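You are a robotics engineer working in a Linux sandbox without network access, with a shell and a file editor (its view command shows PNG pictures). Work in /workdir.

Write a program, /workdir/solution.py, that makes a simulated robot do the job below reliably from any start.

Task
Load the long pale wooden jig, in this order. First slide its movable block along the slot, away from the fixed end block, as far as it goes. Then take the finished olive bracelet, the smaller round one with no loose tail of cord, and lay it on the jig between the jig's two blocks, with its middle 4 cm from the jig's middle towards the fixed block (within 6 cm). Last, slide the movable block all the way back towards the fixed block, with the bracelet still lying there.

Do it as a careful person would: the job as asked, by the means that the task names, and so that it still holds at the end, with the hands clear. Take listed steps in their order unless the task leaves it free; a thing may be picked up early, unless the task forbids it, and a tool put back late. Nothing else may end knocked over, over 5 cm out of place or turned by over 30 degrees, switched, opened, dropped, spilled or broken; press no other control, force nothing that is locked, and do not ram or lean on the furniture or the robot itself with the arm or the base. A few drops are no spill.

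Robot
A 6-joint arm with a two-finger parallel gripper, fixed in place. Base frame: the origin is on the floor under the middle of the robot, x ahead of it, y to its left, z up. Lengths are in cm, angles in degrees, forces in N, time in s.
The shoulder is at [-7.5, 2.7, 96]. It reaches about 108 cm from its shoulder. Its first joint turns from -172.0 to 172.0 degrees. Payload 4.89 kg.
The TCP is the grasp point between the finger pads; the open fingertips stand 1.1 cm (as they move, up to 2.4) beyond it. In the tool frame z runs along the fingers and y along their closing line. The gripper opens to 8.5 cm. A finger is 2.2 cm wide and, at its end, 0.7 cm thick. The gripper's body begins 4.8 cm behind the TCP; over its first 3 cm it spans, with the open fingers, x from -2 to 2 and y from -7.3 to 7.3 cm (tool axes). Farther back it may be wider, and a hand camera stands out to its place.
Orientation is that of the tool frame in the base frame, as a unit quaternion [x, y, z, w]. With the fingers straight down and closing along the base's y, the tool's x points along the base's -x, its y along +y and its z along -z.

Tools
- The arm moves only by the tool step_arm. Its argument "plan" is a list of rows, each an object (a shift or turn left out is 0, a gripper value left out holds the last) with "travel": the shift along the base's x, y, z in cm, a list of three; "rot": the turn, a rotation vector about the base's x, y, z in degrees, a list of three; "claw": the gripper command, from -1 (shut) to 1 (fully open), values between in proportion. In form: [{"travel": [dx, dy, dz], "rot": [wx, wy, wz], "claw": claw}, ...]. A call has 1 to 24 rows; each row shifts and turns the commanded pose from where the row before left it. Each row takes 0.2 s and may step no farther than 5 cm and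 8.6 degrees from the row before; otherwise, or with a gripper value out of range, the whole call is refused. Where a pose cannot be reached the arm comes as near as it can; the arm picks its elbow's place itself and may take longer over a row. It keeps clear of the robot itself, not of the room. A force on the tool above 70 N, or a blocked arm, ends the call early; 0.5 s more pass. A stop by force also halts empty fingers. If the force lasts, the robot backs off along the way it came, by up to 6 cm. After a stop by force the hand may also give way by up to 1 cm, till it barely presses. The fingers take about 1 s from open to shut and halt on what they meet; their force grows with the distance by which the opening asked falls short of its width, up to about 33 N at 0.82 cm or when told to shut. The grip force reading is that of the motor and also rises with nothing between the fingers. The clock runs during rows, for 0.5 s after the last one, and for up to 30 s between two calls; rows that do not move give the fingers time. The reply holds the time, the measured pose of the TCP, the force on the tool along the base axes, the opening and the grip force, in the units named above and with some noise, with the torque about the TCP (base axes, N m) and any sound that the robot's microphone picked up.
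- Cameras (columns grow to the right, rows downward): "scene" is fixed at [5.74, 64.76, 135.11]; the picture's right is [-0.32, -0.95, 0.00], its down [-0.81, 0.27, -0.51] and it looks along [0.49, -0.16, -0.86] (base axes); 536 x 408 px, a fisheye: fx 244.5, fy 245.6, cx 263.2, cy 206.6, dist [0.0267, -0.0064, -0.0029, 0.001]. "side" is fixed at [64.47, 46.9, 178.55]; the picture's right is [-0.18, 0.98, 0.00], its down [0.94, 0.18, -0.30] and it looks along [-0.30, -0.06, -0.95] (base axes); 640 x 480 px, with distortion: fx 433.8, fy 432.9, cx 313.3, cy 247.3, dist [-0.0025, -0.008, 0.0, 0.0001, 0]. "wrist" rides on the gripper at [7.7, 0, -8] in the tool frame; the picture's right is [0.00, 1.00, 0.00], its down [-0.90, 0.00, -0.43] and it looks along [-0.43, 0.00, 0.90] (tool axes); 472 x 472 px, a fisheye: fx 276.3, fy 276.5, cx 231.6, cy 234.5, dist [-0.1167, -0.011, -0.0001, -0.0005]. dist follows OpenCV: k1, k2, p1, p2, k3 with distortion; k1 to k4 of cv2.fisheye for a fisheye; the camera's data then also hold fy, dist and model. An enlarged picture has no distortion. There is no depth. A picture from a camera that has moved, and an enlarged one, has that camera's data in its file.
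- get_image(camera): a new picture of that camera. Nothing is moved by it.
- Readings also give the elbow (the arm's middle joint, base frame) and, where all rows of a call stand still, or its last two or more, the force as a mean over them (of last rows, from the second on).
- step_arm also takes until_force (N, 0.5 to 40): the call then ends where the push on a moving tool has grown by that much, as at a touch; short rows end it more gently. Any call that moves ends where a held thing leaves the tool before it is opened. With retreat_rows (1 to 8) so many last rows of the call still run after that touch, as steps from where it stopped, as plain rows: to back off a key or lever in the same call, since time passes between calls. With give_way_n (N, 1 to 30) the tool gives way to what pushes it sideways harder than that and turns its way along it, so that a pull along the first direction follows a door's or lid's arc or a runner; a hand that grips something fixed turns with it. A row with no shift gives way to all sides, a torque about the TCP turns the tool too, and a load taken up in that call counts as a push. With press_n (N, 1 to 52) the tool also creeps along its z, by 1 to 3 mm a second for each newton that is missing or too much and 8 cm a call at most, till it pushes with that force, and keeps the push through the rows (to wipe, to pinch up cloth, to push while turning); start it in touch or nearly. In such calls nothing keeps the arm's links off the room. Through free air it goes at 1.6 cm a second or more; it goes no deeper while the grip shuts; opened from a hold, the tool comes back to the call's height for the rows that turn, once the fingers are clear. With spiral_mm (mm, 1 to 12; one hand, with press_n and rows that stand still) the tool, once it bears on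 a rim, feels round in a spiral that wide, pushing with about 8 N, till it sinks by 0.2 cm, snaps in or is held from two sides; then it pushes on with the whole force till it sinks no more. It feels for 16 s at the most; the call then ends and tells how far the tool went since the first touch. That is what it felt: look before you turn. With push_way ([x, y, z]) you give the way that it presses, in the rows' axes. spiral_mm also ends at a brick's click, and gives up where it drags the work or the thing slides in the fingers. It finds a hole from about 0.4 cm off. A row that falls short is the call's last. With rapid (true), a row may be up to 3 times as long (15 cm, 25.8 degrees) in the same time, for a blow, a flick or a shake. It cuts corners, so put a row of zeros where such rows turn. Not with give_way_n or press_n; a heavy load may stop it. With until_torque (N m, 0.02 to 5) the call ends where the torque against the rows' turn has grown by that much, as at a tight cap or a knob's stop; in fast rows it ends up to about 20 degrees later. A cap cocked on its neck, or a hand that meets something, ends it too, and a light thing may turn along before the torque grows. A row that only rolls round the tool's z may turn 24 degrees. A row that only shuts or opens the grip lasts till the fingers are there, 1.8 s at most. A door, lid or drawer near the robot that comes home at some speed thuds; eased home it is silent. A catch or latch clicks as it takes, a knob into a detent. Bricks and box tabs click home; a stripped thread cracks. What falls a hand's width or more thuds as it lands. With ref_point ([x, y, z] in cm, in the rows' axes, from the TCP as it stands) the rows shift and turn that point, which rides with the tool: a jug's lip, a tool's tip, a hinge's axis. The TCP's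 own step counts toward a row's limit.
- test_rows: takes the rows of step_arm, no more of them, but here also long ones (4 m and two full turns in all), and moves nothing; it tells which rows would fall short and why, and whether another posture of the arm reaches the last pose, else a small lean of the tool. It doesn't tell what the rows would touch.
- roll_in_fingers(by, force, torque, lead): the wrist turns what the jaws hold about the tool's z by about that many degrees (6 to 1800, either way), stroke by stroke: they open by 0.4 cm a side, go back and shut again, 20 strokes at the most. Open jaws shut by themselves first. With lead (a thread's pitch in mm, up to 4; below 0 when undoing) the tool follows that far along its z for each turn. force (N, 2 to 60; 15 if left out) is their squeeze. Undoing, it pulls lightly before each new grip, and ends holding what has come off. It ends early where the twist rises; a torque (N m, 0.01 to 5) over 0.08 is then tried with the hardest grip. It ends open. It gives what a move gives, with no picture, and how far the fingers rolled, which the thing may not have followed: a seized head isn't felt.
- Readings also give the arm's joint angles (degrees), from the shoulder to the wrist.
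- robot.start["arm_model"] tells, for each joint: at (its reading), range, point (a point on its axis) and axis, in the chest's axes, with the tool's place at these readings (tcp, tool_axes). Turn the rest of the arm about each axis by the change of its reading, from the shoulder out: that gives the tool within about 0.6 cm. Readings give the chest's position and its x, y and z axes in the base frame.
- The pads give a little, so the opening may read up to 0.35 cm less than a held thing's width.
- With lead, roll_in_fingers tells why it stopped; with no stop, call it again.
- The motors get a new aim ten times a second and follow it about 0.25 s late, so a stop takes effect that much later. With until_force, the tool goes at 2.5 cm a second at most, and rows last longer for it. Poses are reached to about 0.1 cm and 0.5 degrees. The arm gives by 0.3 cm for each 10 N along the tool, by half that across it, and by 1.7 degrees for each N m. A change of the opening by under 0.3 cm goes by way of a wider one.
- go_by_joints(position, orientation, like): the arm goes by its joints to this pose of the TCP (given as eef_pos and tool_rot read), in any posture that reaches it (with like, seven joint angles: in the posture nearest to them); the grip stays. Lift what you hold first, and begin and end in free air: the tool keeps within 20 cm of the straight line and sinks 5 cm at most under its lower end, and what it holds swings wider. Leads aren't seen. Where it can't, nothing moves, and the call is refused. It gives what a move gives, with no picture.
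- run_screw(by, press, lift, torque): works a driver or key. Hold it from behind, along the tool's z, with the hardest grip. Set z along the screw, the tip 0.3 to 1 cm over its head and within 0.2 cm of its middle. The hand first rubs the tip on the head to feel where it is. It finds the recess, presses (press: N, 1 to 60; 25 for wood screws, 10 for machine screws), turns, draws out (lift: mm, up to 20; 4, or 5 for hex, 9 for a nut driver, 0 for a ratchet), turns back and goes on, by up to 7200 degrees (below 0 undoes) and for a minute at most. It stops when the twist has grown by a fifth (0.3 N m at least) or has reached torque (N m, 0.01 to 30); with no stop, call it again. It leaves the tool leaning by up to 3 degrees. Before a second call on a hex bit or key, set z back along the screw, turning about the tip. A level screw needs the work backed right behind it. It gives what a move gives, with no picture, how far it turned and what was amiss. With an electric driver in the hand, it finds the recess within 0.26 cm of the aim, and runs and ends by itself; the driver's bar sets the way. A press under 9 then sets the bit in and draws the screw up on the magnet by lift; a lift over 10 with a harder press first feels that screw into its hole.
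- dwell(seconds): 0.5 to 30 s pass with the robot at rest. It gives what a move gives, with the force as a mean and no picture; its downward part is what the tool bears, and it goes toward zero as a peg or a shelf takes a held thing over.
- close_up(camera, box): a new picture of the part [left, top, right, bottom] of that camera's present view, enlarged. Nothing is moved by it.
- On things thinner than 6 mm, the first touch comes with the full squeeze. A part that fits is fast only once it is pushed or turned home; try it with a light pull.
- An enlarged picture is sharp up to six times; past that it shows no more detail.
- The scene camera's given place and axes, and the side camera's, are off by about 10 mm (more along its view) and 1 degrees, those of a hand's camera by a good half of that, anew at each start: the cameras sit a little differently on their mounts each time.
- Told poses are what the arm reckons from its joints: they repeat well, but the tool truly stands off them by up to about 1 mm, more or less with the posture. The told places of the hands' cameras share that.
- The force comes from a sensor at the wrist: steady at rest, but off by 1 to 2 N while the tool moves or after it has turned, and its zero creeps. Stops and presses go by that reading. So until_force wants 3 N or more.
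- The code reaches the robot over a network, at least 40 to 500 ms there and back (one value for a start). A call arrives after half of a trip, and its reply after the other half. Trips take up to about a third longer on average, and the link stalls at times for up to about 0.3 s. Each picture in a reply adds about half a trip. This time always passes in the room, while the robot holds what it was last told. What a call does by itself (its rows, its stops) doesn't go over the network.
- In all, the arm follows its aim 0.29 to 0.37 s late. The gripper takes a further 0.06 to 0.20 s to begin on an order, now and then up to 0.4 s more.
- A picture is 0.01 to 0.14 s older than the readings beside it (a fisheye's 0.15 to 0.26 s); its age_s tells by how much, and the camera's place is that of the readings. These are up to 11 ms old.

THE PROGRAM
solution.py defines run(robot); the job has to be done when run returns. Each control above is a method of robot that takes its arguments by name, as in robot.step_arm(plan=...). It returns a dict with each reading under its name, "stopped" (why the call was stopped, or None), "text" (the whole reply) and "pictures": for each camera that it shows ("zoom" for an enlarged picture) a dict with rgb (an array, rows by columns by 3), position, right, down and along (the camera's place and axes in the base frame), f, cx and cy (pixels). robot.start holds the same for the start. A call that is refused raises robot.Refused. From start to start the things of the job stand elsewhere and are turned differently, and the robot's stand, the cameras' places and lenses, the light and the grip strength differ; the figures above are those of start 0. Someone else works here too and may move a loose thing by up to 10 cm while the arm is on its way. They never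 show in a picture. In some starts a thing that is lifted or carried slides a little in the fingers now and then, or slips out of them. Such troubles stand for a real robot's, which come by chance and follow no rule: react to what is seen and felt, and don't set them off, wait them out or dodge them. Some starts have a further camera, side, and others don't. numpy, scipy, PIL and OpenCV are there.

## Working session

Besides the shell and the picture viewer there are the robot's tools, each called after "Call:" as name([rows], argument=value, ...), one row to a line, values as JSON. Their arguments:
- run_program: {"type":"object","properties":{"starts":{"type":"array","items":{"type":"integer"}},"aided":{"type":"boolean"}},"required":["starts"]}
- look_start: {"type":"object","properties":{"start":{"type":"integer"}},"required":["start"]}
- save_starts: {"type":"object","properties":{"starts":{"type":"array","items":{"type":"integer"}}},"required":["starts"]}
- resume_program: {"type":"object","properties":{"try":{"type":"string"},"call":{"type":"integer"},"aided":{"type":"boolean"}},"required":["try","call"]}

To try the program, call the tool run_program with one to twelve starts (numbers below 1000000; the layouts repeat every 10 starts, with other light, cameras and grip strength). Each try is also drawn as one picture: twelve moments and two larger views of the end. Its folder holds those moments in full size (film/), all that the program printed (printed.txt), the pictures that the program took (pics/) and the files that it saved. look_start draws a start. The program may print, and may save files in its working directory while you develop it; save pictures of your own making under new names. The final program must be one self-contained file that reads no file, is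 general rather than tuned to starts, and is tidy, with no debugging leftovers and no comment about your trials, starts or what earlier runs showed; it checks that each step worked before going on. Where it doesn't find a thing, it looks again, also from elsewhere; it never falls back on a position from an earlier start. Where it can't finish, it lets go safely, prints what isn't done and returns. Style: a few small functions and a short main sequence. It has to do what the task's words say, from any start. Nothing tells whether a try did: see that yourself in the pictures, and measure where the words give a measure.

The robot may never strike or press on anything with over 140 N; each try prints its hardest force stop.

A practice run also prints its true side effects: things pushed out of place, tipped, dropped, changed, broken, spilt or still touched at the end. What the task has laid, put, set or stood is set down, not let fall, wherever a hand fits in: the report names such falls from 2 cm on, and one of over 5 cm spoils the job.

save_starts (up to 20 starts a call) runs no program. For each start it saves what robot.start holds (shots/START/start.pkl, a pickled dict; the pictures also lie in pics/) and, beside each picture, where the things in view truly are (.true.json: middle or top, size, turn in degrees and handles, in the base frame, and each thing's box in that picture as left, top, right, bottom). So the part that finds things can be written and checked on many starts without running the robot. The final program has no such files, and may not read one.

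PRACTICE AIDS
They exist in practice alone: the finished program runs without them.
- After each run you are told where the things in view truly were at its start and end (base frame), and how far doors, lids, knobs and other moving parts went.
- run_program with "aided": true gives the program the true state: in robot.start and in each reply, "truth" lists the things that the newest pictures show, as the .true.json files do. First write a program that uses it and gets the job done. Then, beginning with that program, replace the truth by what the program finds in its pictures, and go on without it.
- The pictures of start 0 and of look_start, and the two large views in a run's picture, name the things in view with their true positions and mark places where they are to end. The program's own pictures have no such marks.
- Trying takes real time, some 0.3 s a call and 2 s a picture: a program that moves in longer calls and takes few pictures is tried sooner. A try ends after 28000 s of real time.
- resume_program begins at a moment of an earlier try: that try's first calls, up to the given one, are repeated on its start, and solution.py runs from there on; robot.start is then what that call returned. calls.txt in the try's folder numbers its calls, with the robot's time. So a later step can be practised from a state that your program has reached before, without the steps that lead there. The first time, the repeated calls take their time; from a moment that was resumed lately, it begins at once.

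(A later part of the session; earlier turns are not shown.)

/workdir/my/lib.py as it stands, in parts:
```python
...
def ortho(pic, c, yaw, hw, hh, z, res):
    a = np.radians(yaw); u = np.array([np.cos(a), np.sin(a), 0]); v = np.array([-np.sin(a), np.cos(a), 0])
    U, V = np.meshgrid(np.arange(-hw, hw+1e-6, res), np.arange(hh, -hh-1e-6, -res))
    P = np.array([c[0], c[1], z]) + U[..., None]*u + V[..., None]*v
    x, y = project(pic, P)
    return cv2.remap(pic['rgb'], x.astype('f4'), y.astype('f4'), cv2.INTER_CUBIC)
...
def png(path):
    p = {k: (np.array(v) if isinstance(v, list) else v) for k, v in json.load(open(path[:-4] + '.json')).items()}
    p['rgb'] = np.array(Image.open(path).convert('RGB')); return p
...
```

View /workdir/my/m.png

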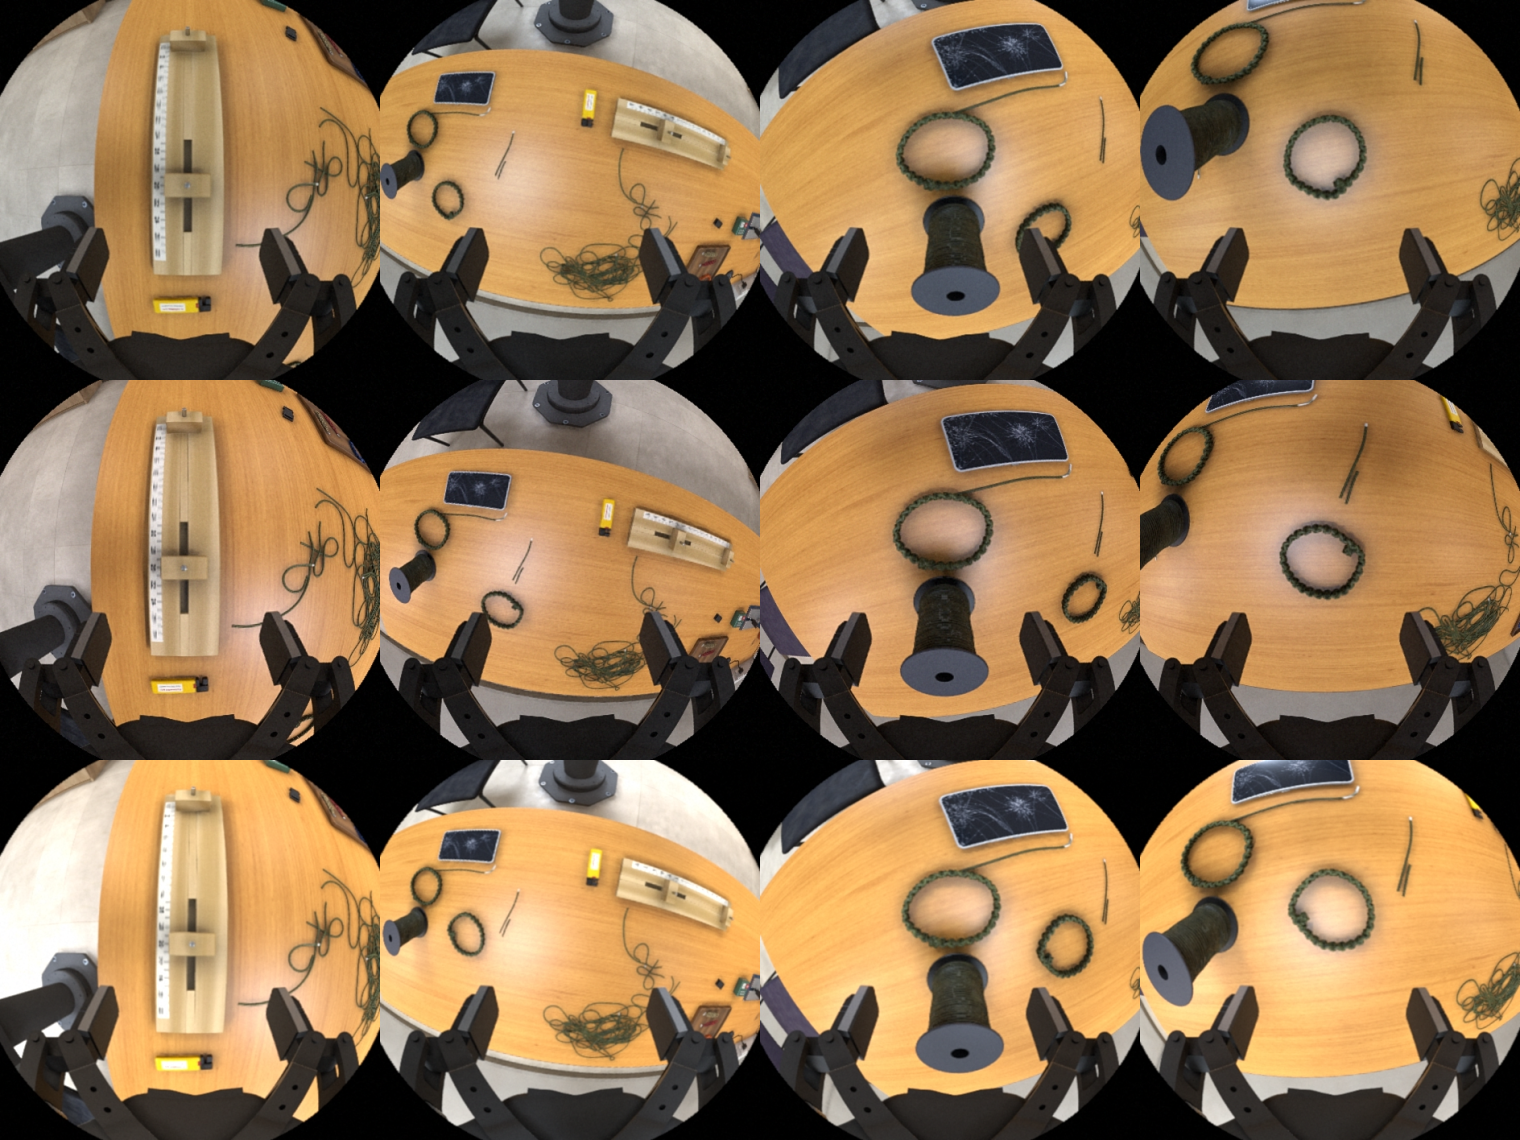

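```bash
cd /workdir/my; python3 -c "
from lib import *
rows=[]
for s,n in ((1,'jigB'),(3,'jigB'),(4,'jigA'),(6,'jigB'),(7,'sur90'),(8,'jigB')):
    d=pickle.load(open(f'../runs/004_start{s}/{n}.pkl','rb')); j=d['T']['bracelet jig']
    im=ortho(d['pictures']['wrist'],j['centre'],j['yaw'],21,9,76.8,0.1)
    l=np.log(im.astype(float)+8)
    P=l[...,2]-l[...,0]; G=l[...,1]-l[...,0]; Y=G-0.3*P
    f=lambda a,lo,hi: np.repeat(np.clip((a-lo)/(hi-lo)*255,0,255).astype('u1')[...,None],3,2)
    rows.append(np.hstack([im,f(P,-1.3,0.1),f(G,-.5,0.05),f(Y,-.2,.1)]))
    for nm,(y,x) in dict(table=(170,200),glare=(15,290),board=(65,150),ruler=(124,180),slot=(90,235)).items(): print(s,nm,im[y,x],np.round([P[y,x],G[y,x]],2),end=' | ')
    print()
Image.fromarray(np.vstack(rows)).save('m.png')
"
```

```text
1 table [191 140  78] [-0.84 -0.3 ] | 1 glare [195 152 113] [-0.52 -0.24] | 1 board [174 146 100] [-0.52 -0.17] | 1 ruler [219 218 215] [-0.02 -0.  ] | 1 slot [75 66 50] [-0.36 -0.11] | 
3 table [190 143  78] [-0.83 -0.27] | 3 glare [195 151 112] [-0.53 -0.24] | 3 board [173 147 102] [-0.5  -0.16] | 3 ruler [215 214 210] [-0.02 -0.  ] | 3 slot [68 60 47] [-0.32 -0.11] | 
4 table [156 118  70] [-0.74 -0.26] | 4 glare [150 113  76] [-0.63 -0.27] | 4 board [157 140 101] [-0.41 -0.11] | 4 ruler [163 168 165] [0.01 0.03] | 4 slot [143 127  93] [-0.4  -0.11] | 
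6 table [207 145  78] [-0.92 -0.34] | 6 glare [215 162 126] [-0.51 -0.27] | 6 board [198 162 116] [-0.51 -0.19] | 6 ruler [229 221 220] [-0.04 -0.03] | 6 slot [64 54 40] [-0.41 -0.15] | 
7 table [175 140  82] [-0.71 -0.21] | 7 glare [195 173 152] [-0.24 -0.11] | 7 board [158 148 111] [-0.33 -0.06] | 7 ruler [178 195 201] [0.12 0.09] | 7 slot [54 51 42] [-0.22 -0.05] | 
8 table [246 180 103] [-0.83 -0.3 ] | 8 glare [244 186 134] [-0.57 -0.26] | 8 board [230 194 132] [-0.53 -0.16] | 8 ruler [255 250 229] [-0.1  -0.02] | 8 slot [165 144 106] [-0.42 -0.13] | 
```

View /workdir/my/m.png

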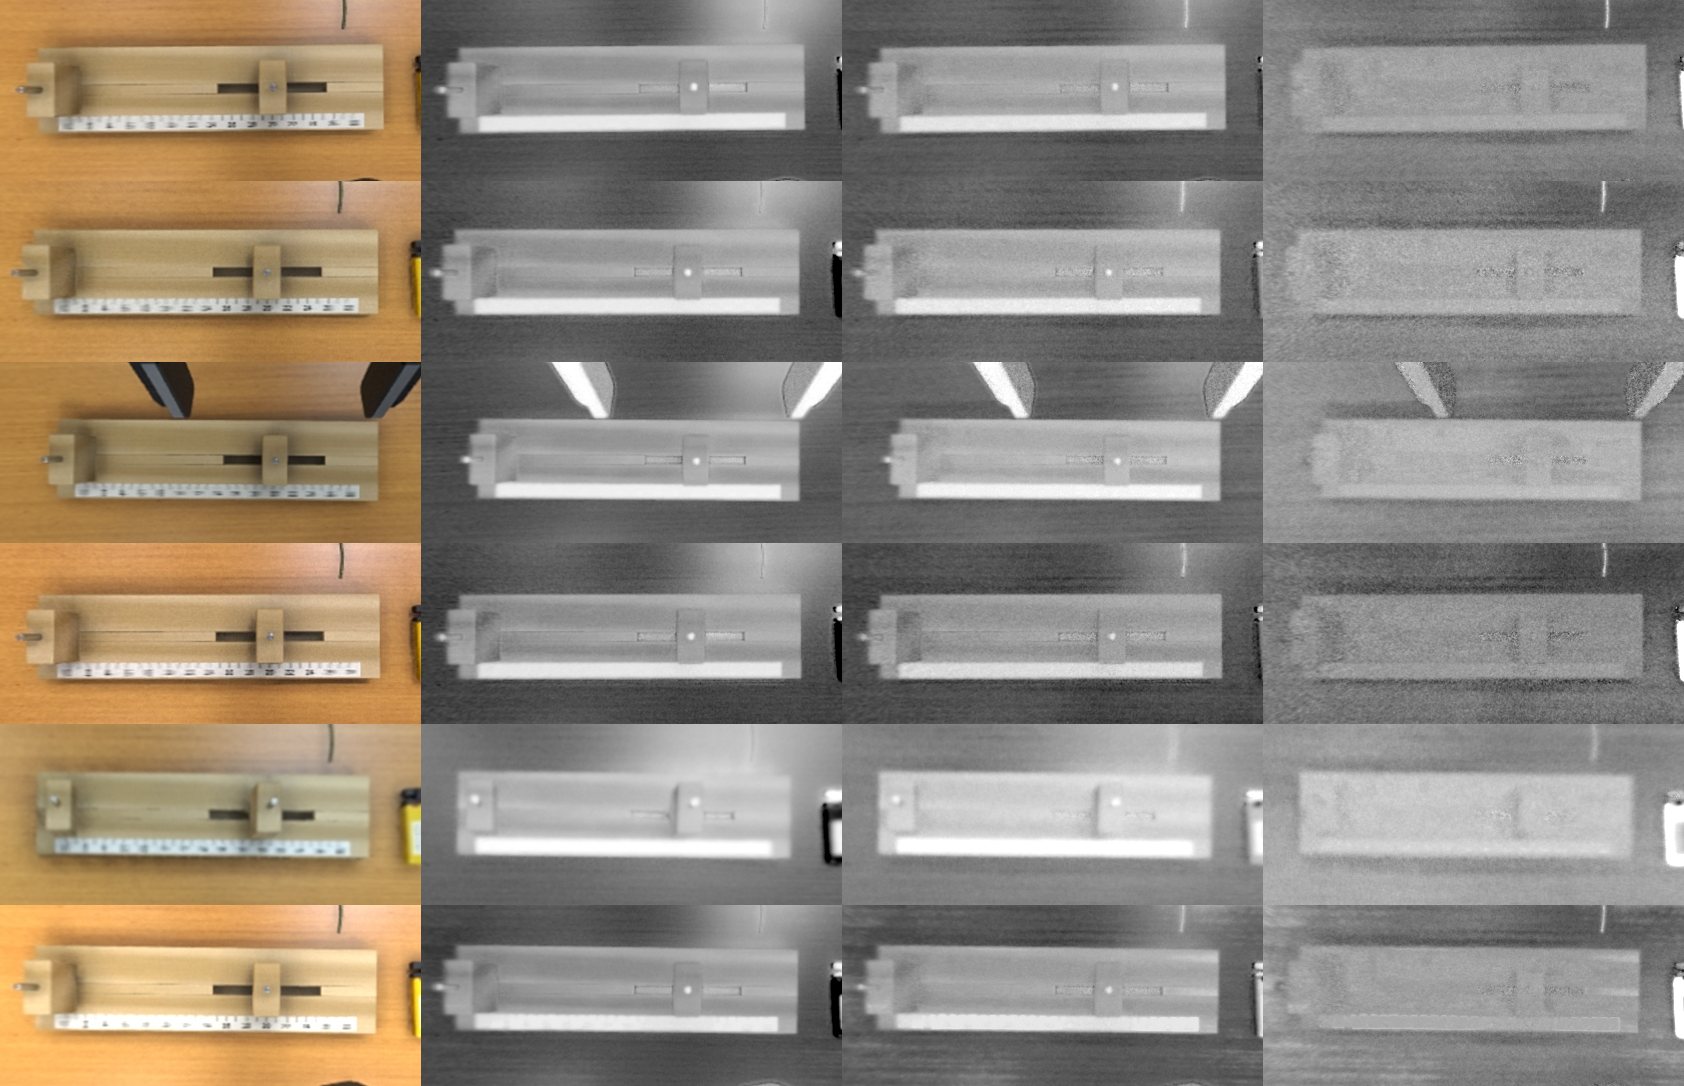

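```bash
cd /workdir/my; cat > vision.py <<'EOF'
"""Load the bracelet jig: open its slider, lay the finished bracelet on it, shut the slider."""
from typing import NamedTuple

import cv2
import numpy as np
from scipy import ndimage
from scipy.optimize import minimize
from scipy.spatial.transform import Rotation

# Heights and sizes in cm. Along the jig, u runs from its middle away from the fixed block.
TABLE = 75.0
BOARD = TABLE + 1.8
JIG_HALF_LENGTH, JIG_HALF_WIDTH = 17.0, 4.2
SLOT_MIDDLE, SLOT_HALF_LENGTH, BLOCK_HALF_THICKNESS, BLOCK_WIDTH = 6.0, 5.3, 1.2, 4.8
SHUT, OPEN = 2.0, 10.0
RING_RADIUS, RING_HALF_HEIGHT = 4.7, 1.0
RING_PLACE = -5.0  # As near to 4 cm as leaves room for the shut slider.


class Failure(Exception):
    """A step that cannot be finished."""


class Jig(NamedTuple):
    centre: np.ndarray
    yaw: float
    slider: float = SLOT_MIDDLE

    def point(self, u, v=0.0):
        return (self.centre + np.multiply.outer(u, heading(self.yaw))
                + np.multiply.outer(v, heading(self.yaw + 90)))

    def local(self, xy):
        return (xy - self.centre) @ heading(self.yaw), (xy - self.centre) @ heading(self.yaw + 90)

    def covers(self, xy, margin=0.0):
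        u, v = self.local(xy)
        return (abs(u) < JIG_HALF_LENGTH + margin) & (abs(v) < JIG_HALF_WIDTH + margin)


class Ring(NamedTuple):
    centre: np.ndarray
    band: np.ndarray  # Points along the band's middle line, anticlockwise.


def heading(yaw):
    return np.stack([np.cos(np.radians(yaw)), np.sin(np.radians(yaw))], -1)


def bearing(xy):
    return np.degrees(np.arctan2(xy[1], xy[0]))


def wrap(angle):
    return (angle + 180) % 360 - 180


# ---------------------------------------------------------------- seeing

def sample(pic, xy, z):
    """The colours that a picture shows at points of the level plane z; black outside it."""
    ray = np.concatenate([xy, np.full(xy.shape[:-1] + (1,), z)], -1) - pic["position"]
    x, y, depth = ray @ pic["right"], ray @ pic["down"], ray @ pic["along"]
    off_axis = np.hypot(x, y) + 1e-9
    angle = np.minimum(np.arctan2(off_axis, depth), 1.3)
    k = pic.get("dist", np.zeros(4))
    if pic.get("model") == "fisheye":
        radius = angle * np.polyval([k[3], k[2], k[1], k[0], 1], angle ** 2)
    else:
        radius = np.tan(angle) * np.polyval([k[1], k[0], 1], np.minimum(np.tan(angle), 1.2) ** 2)
    column = pic["cx"] + pic["f"] * radius * x / off_axis
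    row = pic["cy"] + pic.get("fy", pic["f"]) * radius * y / off_axis
    return cv2.remap(np.float32(pic["rgb"]), np.float32(column), np.float32(row), cv2.INTER_LINEAR)


def square(centre, half, cell):
    """A grid of points; its columns run along x and its rows along y."""
    steps = cell * np.arange(-round(half / cell), round(half / cell) + 1)
    return np.stack(np.meshgrid(steps, steps), -1) + centre


def greenness(rgb):
    """Lowest on the orange table, then the pale board, the white ruler and olive cord."""
    return np.log((rgb[..., 1] + 8) / (rgb[..., 0] + 8))


def darkness(rgb, cell):
    """From 0 to 1: how much darker than their ground things narrower than 3 cm are."""
    red = ndimage.gaussian_filter(rgb[..., 0], 0.7)
    ground = ndimage.grey_closing(red, size=round(3 / cell))
    return (ground - red) / np.maximum(ground, 70)


def jig_pattern(u, v):
    """The jig's greenness from above: a board with a ruler along one edge."""
    def box(u, v, half_u, half_v):
        return np.clip(0.5 + np.minimum(half_u - abs(u), half_v - abs(v)) / 0.4, 0, 1)
    return np.float32(box(u, v, JIG_HALF_LENGTH, JIG_HALF_WIDTH) + 1.2 * box(u, v + 3.35, 15, 0.75))


def spot_jig(pic):
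    """The rough pose of the best match for the jig anywhere in a picture."""
    cell = 0.5
    grid = square(pic["position"][:2] / 2, 110, cell)
    rgb = sample(pic, grid, BOARD)
    top = np.where(rgb[..., 0] > 70, greenness(rgb), np.float32(-0.2))
    top += np.float32(0.01 * (np.indices(top.shape).sum(0) % 2))  # Blank areas must not match.
    template = jig_pattern(*np.meshgrid(cell * np.arange(-38, 39), cell * np.arange(-12, 13)))
    middle, best = len(top) // 2, (-1, None)
    for yaw in range(-180, 180, 4):
        turn = cv2.getRotationMatrix2D((middle, middle), yaw, 1)
        turned = cv2.warpAffine(top, turn, top.shape, borderMode=cv2.BORDER_REFLECT)
        _, score, _, corner = cv2.minMaxLoc(cv2.matchTemplate(turned, template, cv2.TM_CCOEFF_NORMED))
        if score > best[0]:
            place = cv2.invertAffineTransform(turn) @ [corner[0] + 38, corner[1] + 12, 1]
            best = score, Jig(grid[0, 0] + cell * place, yaw)
    return best


def fit_jig(pic, rough):
    u, v = np.meshgrid(np.arange(-16.5, 18.6, 0.15), np.arange(-5.6, 5.7, 0.15))
    pattern = jig_pattern(u, v)

    def colours(p):
        return sample(pic, Jig(p[:2], p[2]).point(p[3] * u, p[3] * v), BOARD)

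    def mismatch(p):
        return -np.corrcoef(greenness(colours(p))[lit], pattern[lit])[0, 1]

    first = np.array([*rough.centre, rough.yaw, 1.0])
    red = colours(first)[..., 0]
    lit = ndimage.minimum_filter(red, 7) > max(0.45 * np.median(red), 30)
    if lit.mean() < 0.5:
        return None
    simplex = np.vstack([first, first + np.diag([0.5, 0.5, 2, 0.02])])
    fit = minimize(mismatch, first, method="Nelder-Mead",
                   options={"initial_simplex": simplex, "xatol": 0.005})
    jig = Jig(fit.x[:2], fit.x[2])
    return jig._replace(slider=read_slider(pic, jig, fit.x[3])), -fit.fun, fit.x[3]


def read_slider(pic, jig, scale):
    """The slider's u, from the length of the longer dark stretch of slot beside it."""
    cell = 0.05
    along = np.arange(-SLOT_HALF_LENGTH - 0.3, SLOT_HALF_LENGTH + 0.31, cell)
    u, v = np.meshgrid(SLOT_MIDDLE + along, [-0.2, 0, 0.2, -1.1, 1.1])
    red = sample(pic, jig.point(scale * u, scale * v), BOARD)[..., 0]
    dark = red[:3].mean(0) < 0.68 * red[3:].mean(0)
    runs, count = ndimage.label(dark)
    if not count:
        return None
    longest = along[runs == 1 + np.bincount(runs)[1:].argmax()]
    shift = max(cell * len(longest) - SLOT_HALF_LENGTH + BLOCK_HALF_THICKNESS, 0)
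    return SLOT_MIDDLE - np.sign(longest.mean()) * shift


def spot_rings(pic, z):
    """The middles of dark rings of about the bracelet's size, the likeliest first."""
    cell = 0.25
    grid = square(pic["position"][:2] / 2, 110, cell)
    dark = darkness(sample(pic, grid, z), cell)
    dark += np.float32(0.05 * (np.indices(dark.shape).sum(0) % 2))
    radius = np.linalg.norm(square(0, 6.5, cell), axis=-1)
    template = np.float32(np.exp(-((radius - RING_RADIUS) / 0.8) ** 2))
    score = cv2.matchTemplate(np.pad(dark, len(template) // 2), template, cv2.TM_CCOEFF_NORMED)
    peaks = (score == ndimage.maximum_filter(score, 25)) & (score > 0.3)
    return grid[peaks][np.argsort(-score[peaks])], np.sort(score[peaks])[::-1]


def trace_ring(pic, centre, z):
    cell = 0.1
    grid = square(centre, 10, cell)
    rgb = sample(pic, grid, z)
    thick = ndimage.gaussian_filter(darkness(rgb, cell), 0.3 / cell)

    def at(image, xy):
        return ndimage.map_coordinates(image, ((xy - grid[0, 0]) / cell).T[::-1], order=1).T

    angles = np.arange(0, 360, 5)
    rays, offsets = heading(angles), np.arange(-1.5, 1.55, cell)
    waves = np.hstack([np.ones((len(angles), 1)), rays, heading(2 * angles), heading(3 * angles)])
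    radii = np.full(len(angles), RING_RADIUS)
    for spread in (2.0, 1.5, 1.0, 1.0):
        profiles = at(thick, centre + (radii[:, None] + offsets)[..., None] * rays[:, None])
        found = radii + offsets[(profiles * np.exp(-(offsets / spread) ** 2)).argmax(1)]
        weights = profiles.max(1) + 0.02
        shape = np.linalg.lstsq(waves * weights[:, None], found * weights, rcond=None)[0]
        radii = waves @ shape
    band = centre + radii[:, None] * rays
    centre = centre + shape[1:3]
    inside = centre + 0.55 * (band - centre)
    tone = np.stack([at(rgb[..., k], band) for k in range(3)], -1).mean(0)
    ground = np.stack([at(rgb[..., k], inside) for k in range(3)], -1).mean(0)
    return Ring(centre, band), dict(r=shape[0], oval=np.hypot(*shape[3:5]), tri=np.hypot(*shape[5:7]), p10=np.percentile(at(thick, band), 10), med=np.median(at(thick, band)), ins=np.median(at(thick, inside)), g=greenness(tone) - greenness(ground), gb=np.log((tone[1]+8) / (tone[2]+8)))
EOF
cat > ev1.py <<'EOF'
from vision import *
import lib, pickle, json, time, glob
np.set_printoptions(precision=2, suppress=True)
for s in range(20):
    st = pickle.load(open(f'../shots/{s}/start.pkl', 'rb'))
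    T = {t['name']: t for t in json.load(open(f'../shots/{s}/pics/000_scene.true.json'))['things']}
    out = f'{s:2d}'
    for c, pic in st['pictures'].items():
        t0=time.time()
        sc, j = spot_jig(pic); f = fit_jig(pic, j)
        out += f" | {c[:2]} jig {sc:.2f} e{np.linalg.norm(j.centre - T['bracelet jig']['centre'][:2]):5.1f} fit {f[1] if f else 0:.2f}"
        P, S = spot_rings(pic, 76)
        e = np.linalg.norm(P - T['finished olive bracelet']['centre'][:2], axis=1)
        k = int(e.argmin()) if len(e) and e.min() < 8 else -1
        out += f" ring {k:2d}/{len(P):2d} {S[k] if k>=0 else 0:.2f} oth {max([x for i,x in enumerate(S) if i!=k]+[0]):.2f}"
    print(out, round(time.time()-t0,1))
EOF
python3 ev1.py
cat > ev2.py <<'EOF'
from vision import *
import lib, pickle, json, time, glob
np.set_printoptions(precision=2, suppress=True)
for s in (1,3,4,6,7,8):
    for n in ('jigA','jigB'):
        d = pickle.load(open(f'../runs/004_start{s}/{n}.pkl', 'rb')); pic=d['pictures']['wrist']; T=d['T']
        tj = Jig(np.array(T['bracelet jig']['centre'][:2]), T['bracelet jig']['yaw'])
        sc, j = spot_jig(pic); j,f,scale = fit_jig(pic, j)
        print(s,n,f'{sc:.2f} {f:.2f} {scale:.3f}',np.array(tj.local(j.centre)),f'{j.yaw:.1f} {j.slider:.2f}')
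    for n in ('other','ring'):
        d = pickle.load(open(f'../runs/004_start{s}/{n}.pkl', 'rb')); pic=d['pictures']['wrist']; T=d['T']
        P,S=spot_rings(pic,76)
        for p,sc in list(zip(P,S))[:3]:
            r,info=trace_ring(pic,p,76)
            print('    ',n,f'{sc:.2f}',r.centre-T['finished olive bracelet']['centre'][:2],' '.join(f'{k} {v:.2f}' for k,v in info.items()))
EOF
python3 ev2.py
```

```text
 0 | sc jig 0.86 e  1.1 fit 0.86 ring  0/34 0.90 oth 0.65 | wr jig 0.85 e  0.4 fit 0.90 ring  0/44 0.84 oth 0.80 | si jig 0.91 e  0.3 fit 0.95 ring  0/40 0.89 oth 0.63 0.4
 1 | sc jig 0.84 e  2.4 fit 0.89 ring  0/24 0.90 oth 0.53 | wr jig 0.86 e  0.2 fit 0.96 ring  0/28 0.86 oth 0.66 | si jig 0.93 e  0.9 fit 0.95 ring  0/21 0.89 oth 0.62 0.5
 2 | sc jig 0.81 e  2.1 fit 0.83 ring  0/24 0.88 oth 0.76 | wr jig 0.89 e  0.1 fit 0.92 ring  0/27 0.86 oth 0.66 | si jig 0.94 e  0.6 fit 0.97 ring  0/24 0.87 oth 0.65 0.4
 3 | sc jig 0.90 e  1.0 fit 0.95 ring -1/20 0.00 oth 0.44 | wr jig 0.56 e 69.9 fit 0.60 ring  1/37 0.62 oth 0.68 | si jig 0.95 e  0.7 fit 0.97 ring  0/22 0.88 oth 0.65 0.4
 4 | sc jig 0.94 e  0.1 fit 0.95 ring  0/24 0.86 oth 0.51 | wr jig 0.61 e 85.4 fit 0.55 ring  0/14 0.83 oth 0.73 | si jig 0.93 e  0.1 fit 0.96 ring  0/20 0.89 oth 0.67 0.4
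 5 | sc jig 0.94 e  0.3 fit 0.94 ring  0/50 0.88 oth 0.65 | wr jig 0.65 e  1.1 fit 0.82 ring -1/35 0.00 oth 0.47 | si jig 0.89 e  0.5 fit 0.93 ring  0/22 0.86 oth 0.70 0.6
 6 | sc jig 0.89 e  0.6 fit 0.90 ring  0/48 0.90 oth 0.64 | wr jig 0.59 e  0.6 fit 0.00 ring  0/25 0.78 oth 0.70 | si jig 0.89 e  1.0 fit 0.94 ring  0/26 0.90 oth 0.66 0.6
 7 | sc jig 0.83 e  1.0 fit 0.85 ring  0/17 0.81 oth 0.70 | wr jig 0.77 e  0.5 fit 0.88 ring -1/41 0.00 oth 0.53 | si jig 0.93 e  0.6 fit 0.96 ring  0/27 0.91 oth 0.65 0.7
 8 | sc jig 0.91 e  0.7 fit 0.93 ring  0/18 0.91 oth 0.63 | wr jig 0.79 e  0.6 fit 0.88 ring -1/38 0.00 oth 0.51 | si jig 0.95 e  0.6 fit 0.96 ring  0/19 0.89 oth 0.68 0.6
 9 | sc jig 0.94 e  0.4 fit 0.95 ring  0/45 0.88 oth 0.71 | wr jig 0.87 e  0.9 fit 0.92 ring  0/29 0.79 oth 0.61 | si jig 0.93 e  0.4 fit 0.95 ring  0/21 0.88 oth 0.69 0.6
10 | sc jig 0.83 e  1.4 fit 0.85 ring  0/22 0.80 oth 0.75 | wr jig 0.93 e  1.0 fit 0.96 ring  0/27 0.90 oth 0.52 | si jig 0.79 e  2.4 fit 0.88 ring  0/20 0.89 oth 0.64 0.6
11 | sc jig 0.82 e  2.1 fit 0.85 ring  0/29 0.82 oth 0.71 | wr jig 0.67 e  1.7 fit 0.96 ring  0/19 0.76 oth 0.71 | si jig 0.93 e  2.6 fit 0.96 ring  0/18 0.89 oth 0.57 0.6
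12 | sc jig 0.80 e  5.2 fit 0.86 ring  0/31 0.81 oth 0.55 | wr jig 0.85 e  0.7 fit 0.90 ring  0/38 0.86 oth 0.70 | si jig 0.92 e  1.3 fit 0.94 ring  0/30 0.88 oth 0.64 0.5
13 | sc jig 0.92 e  1.6 fit 0.94 ring  0/39 0.83 oth 0.56 | wr jig 0.58 e 95.2 fit 0.62 ring  1/29 0.50 oth 0.65 | si jig 0.90 e  1.3 fit 0.95 ring  0/22 0.88 oth 0.62 0.6
14 | sc jig 0.95 e  0.5 fit 0.95 ring  0/31 0.86 oth 0.45 | wr jig 0.84 e  0.2 fit 0.97 ring  0/29 0.83 oth 0.50 | si jig 0.93 e  1.3 fit 0.95 ring  0/26 0.87 oth 0.66 0.5
15 | sc jig 0.86 e 31.5 fit 0.23 ring  0/33 0.88 oth 0.79 | wr jig 0.77 e  1.4 fit 0.96 ring  0/24 0.79 oth 0.72 | si jig 0.94 e  0.9 fit 0.97 ring  0/15 0.88 oth 0.65 0.6
16 | sc jig 0.58 e 12.4 fit 0.07 ring  0/26 0.84 oth 0.70 | wr jig 0.84 e  1.0 fit 0.88 ring  0/38 0.91 oth 0.65 | si jig 0.94 e  0.8 fit 0.96 ring  0/26 0.88 oth 0.69 0.5
17 | sc jig 0.54 e113.6 fit 0.59 ring  0/20 0.87 oth 0.72 | wr jig 0.81 e  0.4 fit 0.92 ring  0/28 0.89 oth 0.63 | si jig 0.95 e  0.5 fit 0.96 ring  0/18 0.89 oth 0.68 0.5
18 | sc jig 0.94 e  1.5 fit 0.95 ring  0/27 0.87 oth 0.74 | wr jig 0.83 e  0.2 fit 0.89 ring  0/27 0.73 oth 0.68 | si jig 0.94 e  1.2 fit 0.96 ring  0/18 0.89 oth 0.67 0.5
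19 | sc jig 0.85 e  0.7 fit 0.87 ring  0/28 0.81 oth 0.77 | wr jig 0.60 e118.8 fit 0.50 ring  0/22 0.75 oth 0.68 | si jig 0.95 e  1.9 fit 0.96 ring  0/20 0.87 oth 0.62 0.6
1 jigA 0.91 0.95 1.017 [-0.37  0.22] -44.4 6.00
1 jigB 0.92 0.95 1.019 [0.06 0.22] -44.3 6.00
     other 0.76 [-0.15 -0.17] r 4.74 oval 0.38 tri 0.14 p10 0.42 med 0.70 ins 0.02 g 0.23 gb 0.32
     other 0.67 [ -1.82 -19.56] r 5.07 oval 0.56 tri 0.11 p10 0.52 med 0.57 ins 0.01 g 0.26 gb 0.30
     other 0.33 [ 31.77 -26.54] r 5.29 oval 1.07 tri 0.96 p10 0.01 med 0.10 ins 0.02 g -0.11 gb 0.23
     ring 0.88 [-0.13 -0.05] r 4.73 oval 0.30 tri 0.07 p10 0.53 med 0.58 ins 0.01 g 0.21 gb 0.28
     ring 0.61 [ -1.58 -19.69] r 5.15 oval 0.54 tri 0.11 p10 0.56 med 0.64 ins 0.01 g 0.32 gb 0.36
     ring 0.36 [ 66.86 -23.98] r 5.53 oval 1.44 tri 1.02 p10 0.00 med 0.09 ins 0.00 g -0.01 gb 0.07
3 jigA 0.87 0.95 1.022 [-0.21 -0.14] -44.9 6.00
3 jigB 0.91 0.95 1.016 [-0.42 -0.03] -44.9 6.00
     other 0.70 [ -6.4  -20.07] r 5.00 oval 0.53 tri 0.11 p10 0.50 med 0.56 ins 0.01 g 0.26 gb 0.30
     other 0.70 [-1.29 -0.57] r 4.35 oval 0.13 tri 0.17 p10 0.29 med 0.65 ins 0.04 g 0.19 gb 0.25
     other 0.35 [18.58 34.33] r 5.56 oval 1.02 tri 0.69 p10 0.01 med 0.08 ins 0.01 g -0.06 gb 0.03
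     ring 0.87 [-0.56 -0.56] r 4.67 oval 0.29 tri 0.08 p10 0.53 med 0.57 ins 0.02 g 0.20 gb 0.29
     ring 0.73 [ -6.12 -19.84] r 4.98 oval 0.53 tri 0.07 p10 0.57 med 0.64 ins 0.01 g 0.30 gb 0.37
     ring 0.36 [62.68 11.65] r 4.68 oval 1.29 tri 0.63 p10 0.01 med 0.06 ins 0.02 g -0.03 gb 0.11
4 jigA 0.86 0.96 0.947 [ 0.74 -0.7 ] -47.4 6.00
4 jigB 0.91 0.97 0.954 [-0.59 -0.23] -47.4 6.00
     other 0.81 [-0.13 -2.66] r 4.39 oval 0.22 tri 0.08 p10 0.56 med 0.76 ins 0.05 g 0.29 gb 0.36
     other 0.76 [  3.77 -31.83] r 4.69 oval 0.50 tri 0.10 p10 0.52 med 0.55 ins 0.01 g 0.30 gb 0.28
     other 0.38 [ 54.04 -31.89] r 5.02 oval 0.81 tri 0.68 p10 0.01 med 0.06 ins 0.02 g 0.00 gb 0.01
     ring 0.74 [-0.15 -0.56] r 4.33 oval 0.28 tri 0.05 p10 0.52 med 0.60 ins 0.03 g 0.23 gb 0.26
     ring 0.70 [  3.79 -29.75] r 4.71 oval 0.43 tri 0.15 p10 0.02 med 0.63 ins 0.01 g 0.25 gb 0.41
     ring 0.38 [46.16 16.98] r 5.28 oval 1.03 tri 0.61 p10 0.01 med 0.09 ins 0.01 g 0.00 gb 0.05
6 jigA 0.89 0.94 1.007 [ 0.24 -0.01] -45.0 6.00
6 jigB 0.91 0.95 1.010 [-0.16 -0.29] -44.8 6.00
     other 0.84 [ 0.27 -1.13] r 4.54 oval 0.31 tri 0.04 p10 0.61 med 0.77 ins 0.03 g 0.28 gb 0.33
     other 0.69 [  2.35 -27.86] r 5.01 oval 0.54 tri 0.12 p10 0.51 med 0.58 ins 0.01 g 0.24 gb 0.31
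     other 0.34 [6.96 4.23] r 5.32 oval 0.36 tri 1.00 p10 0.01 med 0.45 ins 0.02 g 0.04 gb 0.48
     ring 0.90 [ 0.29 -0.51] r 4.68 oval 0.24 tri 0.07 p10 0.56 med 0.65 ins 0.03 g 0.17 gb 0.31
     ring 0.61 [  2.47 -27.67] r 5.10 oval 0.52 tri 0.18 p10 0.52 med 0.68 ins 0.01 g 0.29 gb 0.40
     ring 0.38 [-34.12  11.8 ] r 5.54 oval 0.67 tri 0.97 p10 0.02 med 0.24 ins 0.02 g 0.01 gb 0.60
7 jigA 0.89 0.96 0.970 [-0.06  0.49] -45.6 6.00
7 jigB 0.89 0.96 0.969 [0.44 0.18] -45.6 6.00
     other 0.73 [ -3.28 -20.5 ] r 4.85 oval 0.52 tri 0.12 p10 0.50 med 0.56 ins 0.01 g 0.29 gb 0.25
     other 0.72 [ 0.86 -0.3 ] r 4.80 oval 0.17 tri 0.28 p10 0.23 med 0.66 ins 0.03 g 0.23 gb 0.21
     other 0.36 [ 54.87 -32.  ] r 5.14 oval 0.38 tri 0.72 p10 0.00 med 0.03 ins 0.01 g 0.01 gb -0.02
     ring 0.85 [0.29 0.7 ] r 4.50 oval 0.30 tri 0.03 p10 0.52 med 0.62 ins 0.02 g 0.22 gb 0.23
     ring 0.78 [ -3.29 -19.48] r 4.84 oval 0.46 tri 0.11 p10 0.58 med 0.66 ins 0.02 g 0.30 gb 0.33
     ring 0.33 [ 13.6  -20.94] r 4.76 oval 0.50 tri 0.17 p10 0.01 med 0.08 ins 0.01 g -0.06 gb -0.10
8 jigA 0.85 0.95 1.005 [-0.53 -0.24] -45.6 6.00
8 jigB 0.90 0.96 1.008 [-0.43  0.62] -45.6 6.00
     other 0.85 [-0.69  0.56] r 4.63 oval 0.36 tri 0.05 p10 0.57 med 0.67 ins 0.03 g 0.28 gb 0.33
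     other 0.67 [  1.68 -17.52] r 4.96 oval 0.53 tri 0.09 p10 0.48 med 0.54 ins 0.01 g 0.28 gb 0.31
     other 0.37 [69.02 -7.22] r 5.59 oval 0.77 tri 0.08 p10 0.01 med 0.03 ins 0.01 g -0.01 gb 0.07
     ring 0.87 [-0.89  0.49] r 4.63 oval 0.29 tri 0.06 p10 0.51 med 0.57 ins 0.02 g 0.22 gb 0.30
     ring 0.70 [  1.44 -17.2 ] r 4.92 oval 0.47 tri 0.15 p10 0.52 med 0.61 ins 0.01 g 0.31 gb 0.36
     ring 0.36 [ 22.86 -17.81] r 5.37 oval 0.85 tri 0.37 p10 0.01 med 0.11 ins 0.01 g -0.05 gb -0.02
```

```bash
cd /workdir/my; cat > ev3.py <<'EOF'
from vision import *
import lib, pickle
np.set_printoptions(precision=2, suppress=True)
ax=lambda p: np.column_stack([p['right'],p['down'],p['along']])
for s in (1,3,4,6,7,8):
    L=lambda n: pickle.load(open(f'../runs/004_start{s}/{n}.pkl', 'rb'))
    T=L('ring')['T']; tj = Jig(np.array(T['bracelet jig']['centre'][:2]), T['bracelet jig']['yaw'])
    pics={n:L(n)['pictures']['wrist'] for n in ('jigA','jigB','sur90','ring','other')}
    A=[];b=[]
    for n in ('jigA','jigB','sur90'):
        pic=pics[n]; j,f,sc=fit_jig(pic,spot_jig(pic)[1]); H=pic['position'][2]-BOARD
        print(s,n,f'H {H:.1f} scale {sc:.3f} depth err {H*(1/sc-1):.2f}',end=' | ')
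        if n!='sur90':
            seen=pic['position']+(np.r_[j.centre,BOARD]-pic['position'])/sc
            A.append(np.hstack([ax(pic),-np.eye(3)[:,:2]])); b.append([0,0,BOARD]-seen)
    x=np.linalg.lstsq(np.vstack(A),np.concatenate(b),rcond=None)[0]
    print('\n   offset',x[:3],'jig err',x[3:]-tj.centre)
    for n in ('jigB','ring','other'):
        pic=dict(pics[n]); pic['position']=pic['position']+ax(pic)@x[:3]
        if n=='jigB':
            j,f,sc=fit_jig(pic,spot_jig(pic)[1]); print('   slider err',j.point(6)-tj.point(6),sc); continue
        P,S=spot_rings(pic,76)
        for p,sc in list(zip(P,S))[:2]:
            r,info=trace_ring(pic,p,76)
            print('    ',n,f'{sc:.2f}',r.centre-T['finished olive bracelet']['centre'][:2],' '.join(f'{k} {v:.2f}' for k,v in list(info.items())[:4]))
EOF
python3 ev3.py; python3 -c "
from lib import *
import glob
fs=sorted(glob.glob('../runs/003_start0/pics/*_wrist.png')); print(len(fs))
ims=[png(fs[i])['rgb'] for i in (2,14,16,17,18,21,26,28)]
Image.fromarray(np.vstack([np.hstack(ims[:4]),np.hstack(ims[4:])])).resize((1500,750)).save('m.png')"
```

```text
1 jigA H 25.6 scale 1.017 depth err -0.43 | 1 jigB H 25.7 scale 1.019 depth err -0.48 | 1 sur90 H 43.7 scale 1.024 depth err -1.01 | 
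   offset [-0.21 -0.22  0.45] jig err [-0.03  0.03]
   slider err [0.01 0.09] 1.001111943284969
     ring 0.88 [-0.14 -0.32] r 4.64 oval 0.30 tri 0.08 p10 0.53
     ring 0.67 [ -1.55 -19.56] r 5.05 oval 0.53 tri 0.12 p10 0.56
     other 0.76 [-0.21 -0.79] r 4.67 oval 0.37 tri 0.17 p10 0.44
     other 0.72 [ -1.86 -19.84] r 4.98 oval 0.55 tri 0.10 p10 0.52
3 jigA H 25.6 scale 1.022 depth err -0.56 | 3 jigB H 25.7 scale 1.016 depth err -0.41 | 3 sur90 H 43.8 scale 1.008 depth err -0.35 | 
   offset [0.06 0.17 0.49] jig err [-0.08  0.12]
   slider err [-0.06  0.11] 0.9965863553952904
     ring 0.86 [-0.39 -0.37] r 4.60 oval 0.28 tri 0.07 p10 0.53
     ring 0.76 [ -5.88 -19.36] r 4.91 oval 0.51 tri 0.09 p10 0.57
     other 0.73 [ -6.18 -19.91] r 4.94 oval 0.53 tri 0.10 p10 0.50
     other 0.69 [-1.06 -0.68] r 4.34 oval 0.07 tri 0.13 p10 0.29
4 jigA H 25.5 scale 0.947 depth err 1.44 | 4 jigB H 25.7 scale 0.954 depth err 1.24 | 4 sur90 H 43.9 scale 0.968 depth err 1.44 | 
   offset [ 0.43  0.94 -1.33] jig err [0.15 0.11]
   slider err [0.1 0.1] 1.0036472897443298
     ring 0.86 [0.08 0.24] r 4.61 oval 0.30 tri 0.06 p10 0.52
     ring 0.66 [  4.25 -30.75] r 4.98 oval 0.45 tri 0.18 p10 0.03
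     other 0.89 [ 0.12 -0.21] r 4.65 oval 0.22 tri 0.08 p10 0.57
     other 0.70 [  4.25 -31.18] r 4.97 oval 0.54 tri 0.12 p10 0.51
6 jigA H 25.6 scale 1.007 depth err -0.17 | 6 jigB H 25.7 scale 1.010 depth err -0.26 | 6 sur90 H 43.7 scale 1.018 depth err -0.76 | 
   offset [0.33 0.05 0.22] jig err [-0.    0.06]
   slider err [0.   0.07] 1.0010659971843365
     ring 0.90 [ 0.09 -0.22] r 4.65 oval 0.23 tri 0.08 p10 0.57
     ring 0.63 [  2.27 -27.21] r 5.06 oval 0.52 tri 0.17 p10 0.52
     other 0.84 [ 0.2  -0.98] r 4.51 oval 0.31 tri 0.04 p10 0.60
     other 0.70 [  2.28 -27.55] r 4.98 oval 0.54 tri 0.10 p10 0.51
7 jigA H 25.6 scale 0.970 depth err 0.78 | 7 jigB H 25.7 scale 0.969 depth err 0.83 | 7 sur90 H 43.7 scale 0.991 depth err 0.39 | 
   offset [-0.1  -0.41 -0.81] jig err [-0.04  0.16]
   slider err [-0.08  0.11] 0.999158213329123
     ring 0.88 [-0.11  0.31] r 4.61 oval 0.29 tri 0.05 p10 0.52
     ring 0.75 [ -3.76 -20.29] r 4.94 oval 0.49 tri 0.12 p10 0.58
     other 0.73 [0.2  0.04] r 4.72 oval 0.21 tri 0.07 p10 0.36
     other 0.70 [ -3.73 -20.78] r 4.95 oval 0.54 tri 0.10 p10 0.51
8 jigA H 25.6 scale 1.005 depth err -0.12 | 8 jigB H 25.7 scale 1.008 depth err -0.20 | 8 sur90 H 43.6 scale 0.998 depth err 0.07 | 
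   offset [-0.49  0.37  0.16] jig err [0.08 0.1 ]
   slider err [0.04 0.06] 1.0012826231595804
     ring 0.88 [-0.28  0.34] r 4.63 oval 0.29 tri 0.05 p10 0.51
     ring 0.70 [  2.06 -17.39] r 4.92 oval 0.48 tri 0.14 p10 0.52
     other 0.85 [-0.14  0.32] r 4.63 oval 0.37 tri 0.04 p10 0.57
     other 0.67 [  2.24 -17.81] r 4.96 oval 0.52 tri 0.11 p10 0.49
28Traceback (most recent call last):
  File "<string>", line 5, in <module>
    ims=[png(fs[i])['rgb'] for i in (2,14,16,17,18,21,26,28)]
             ~~^^^
IndexError: list index out of range
```

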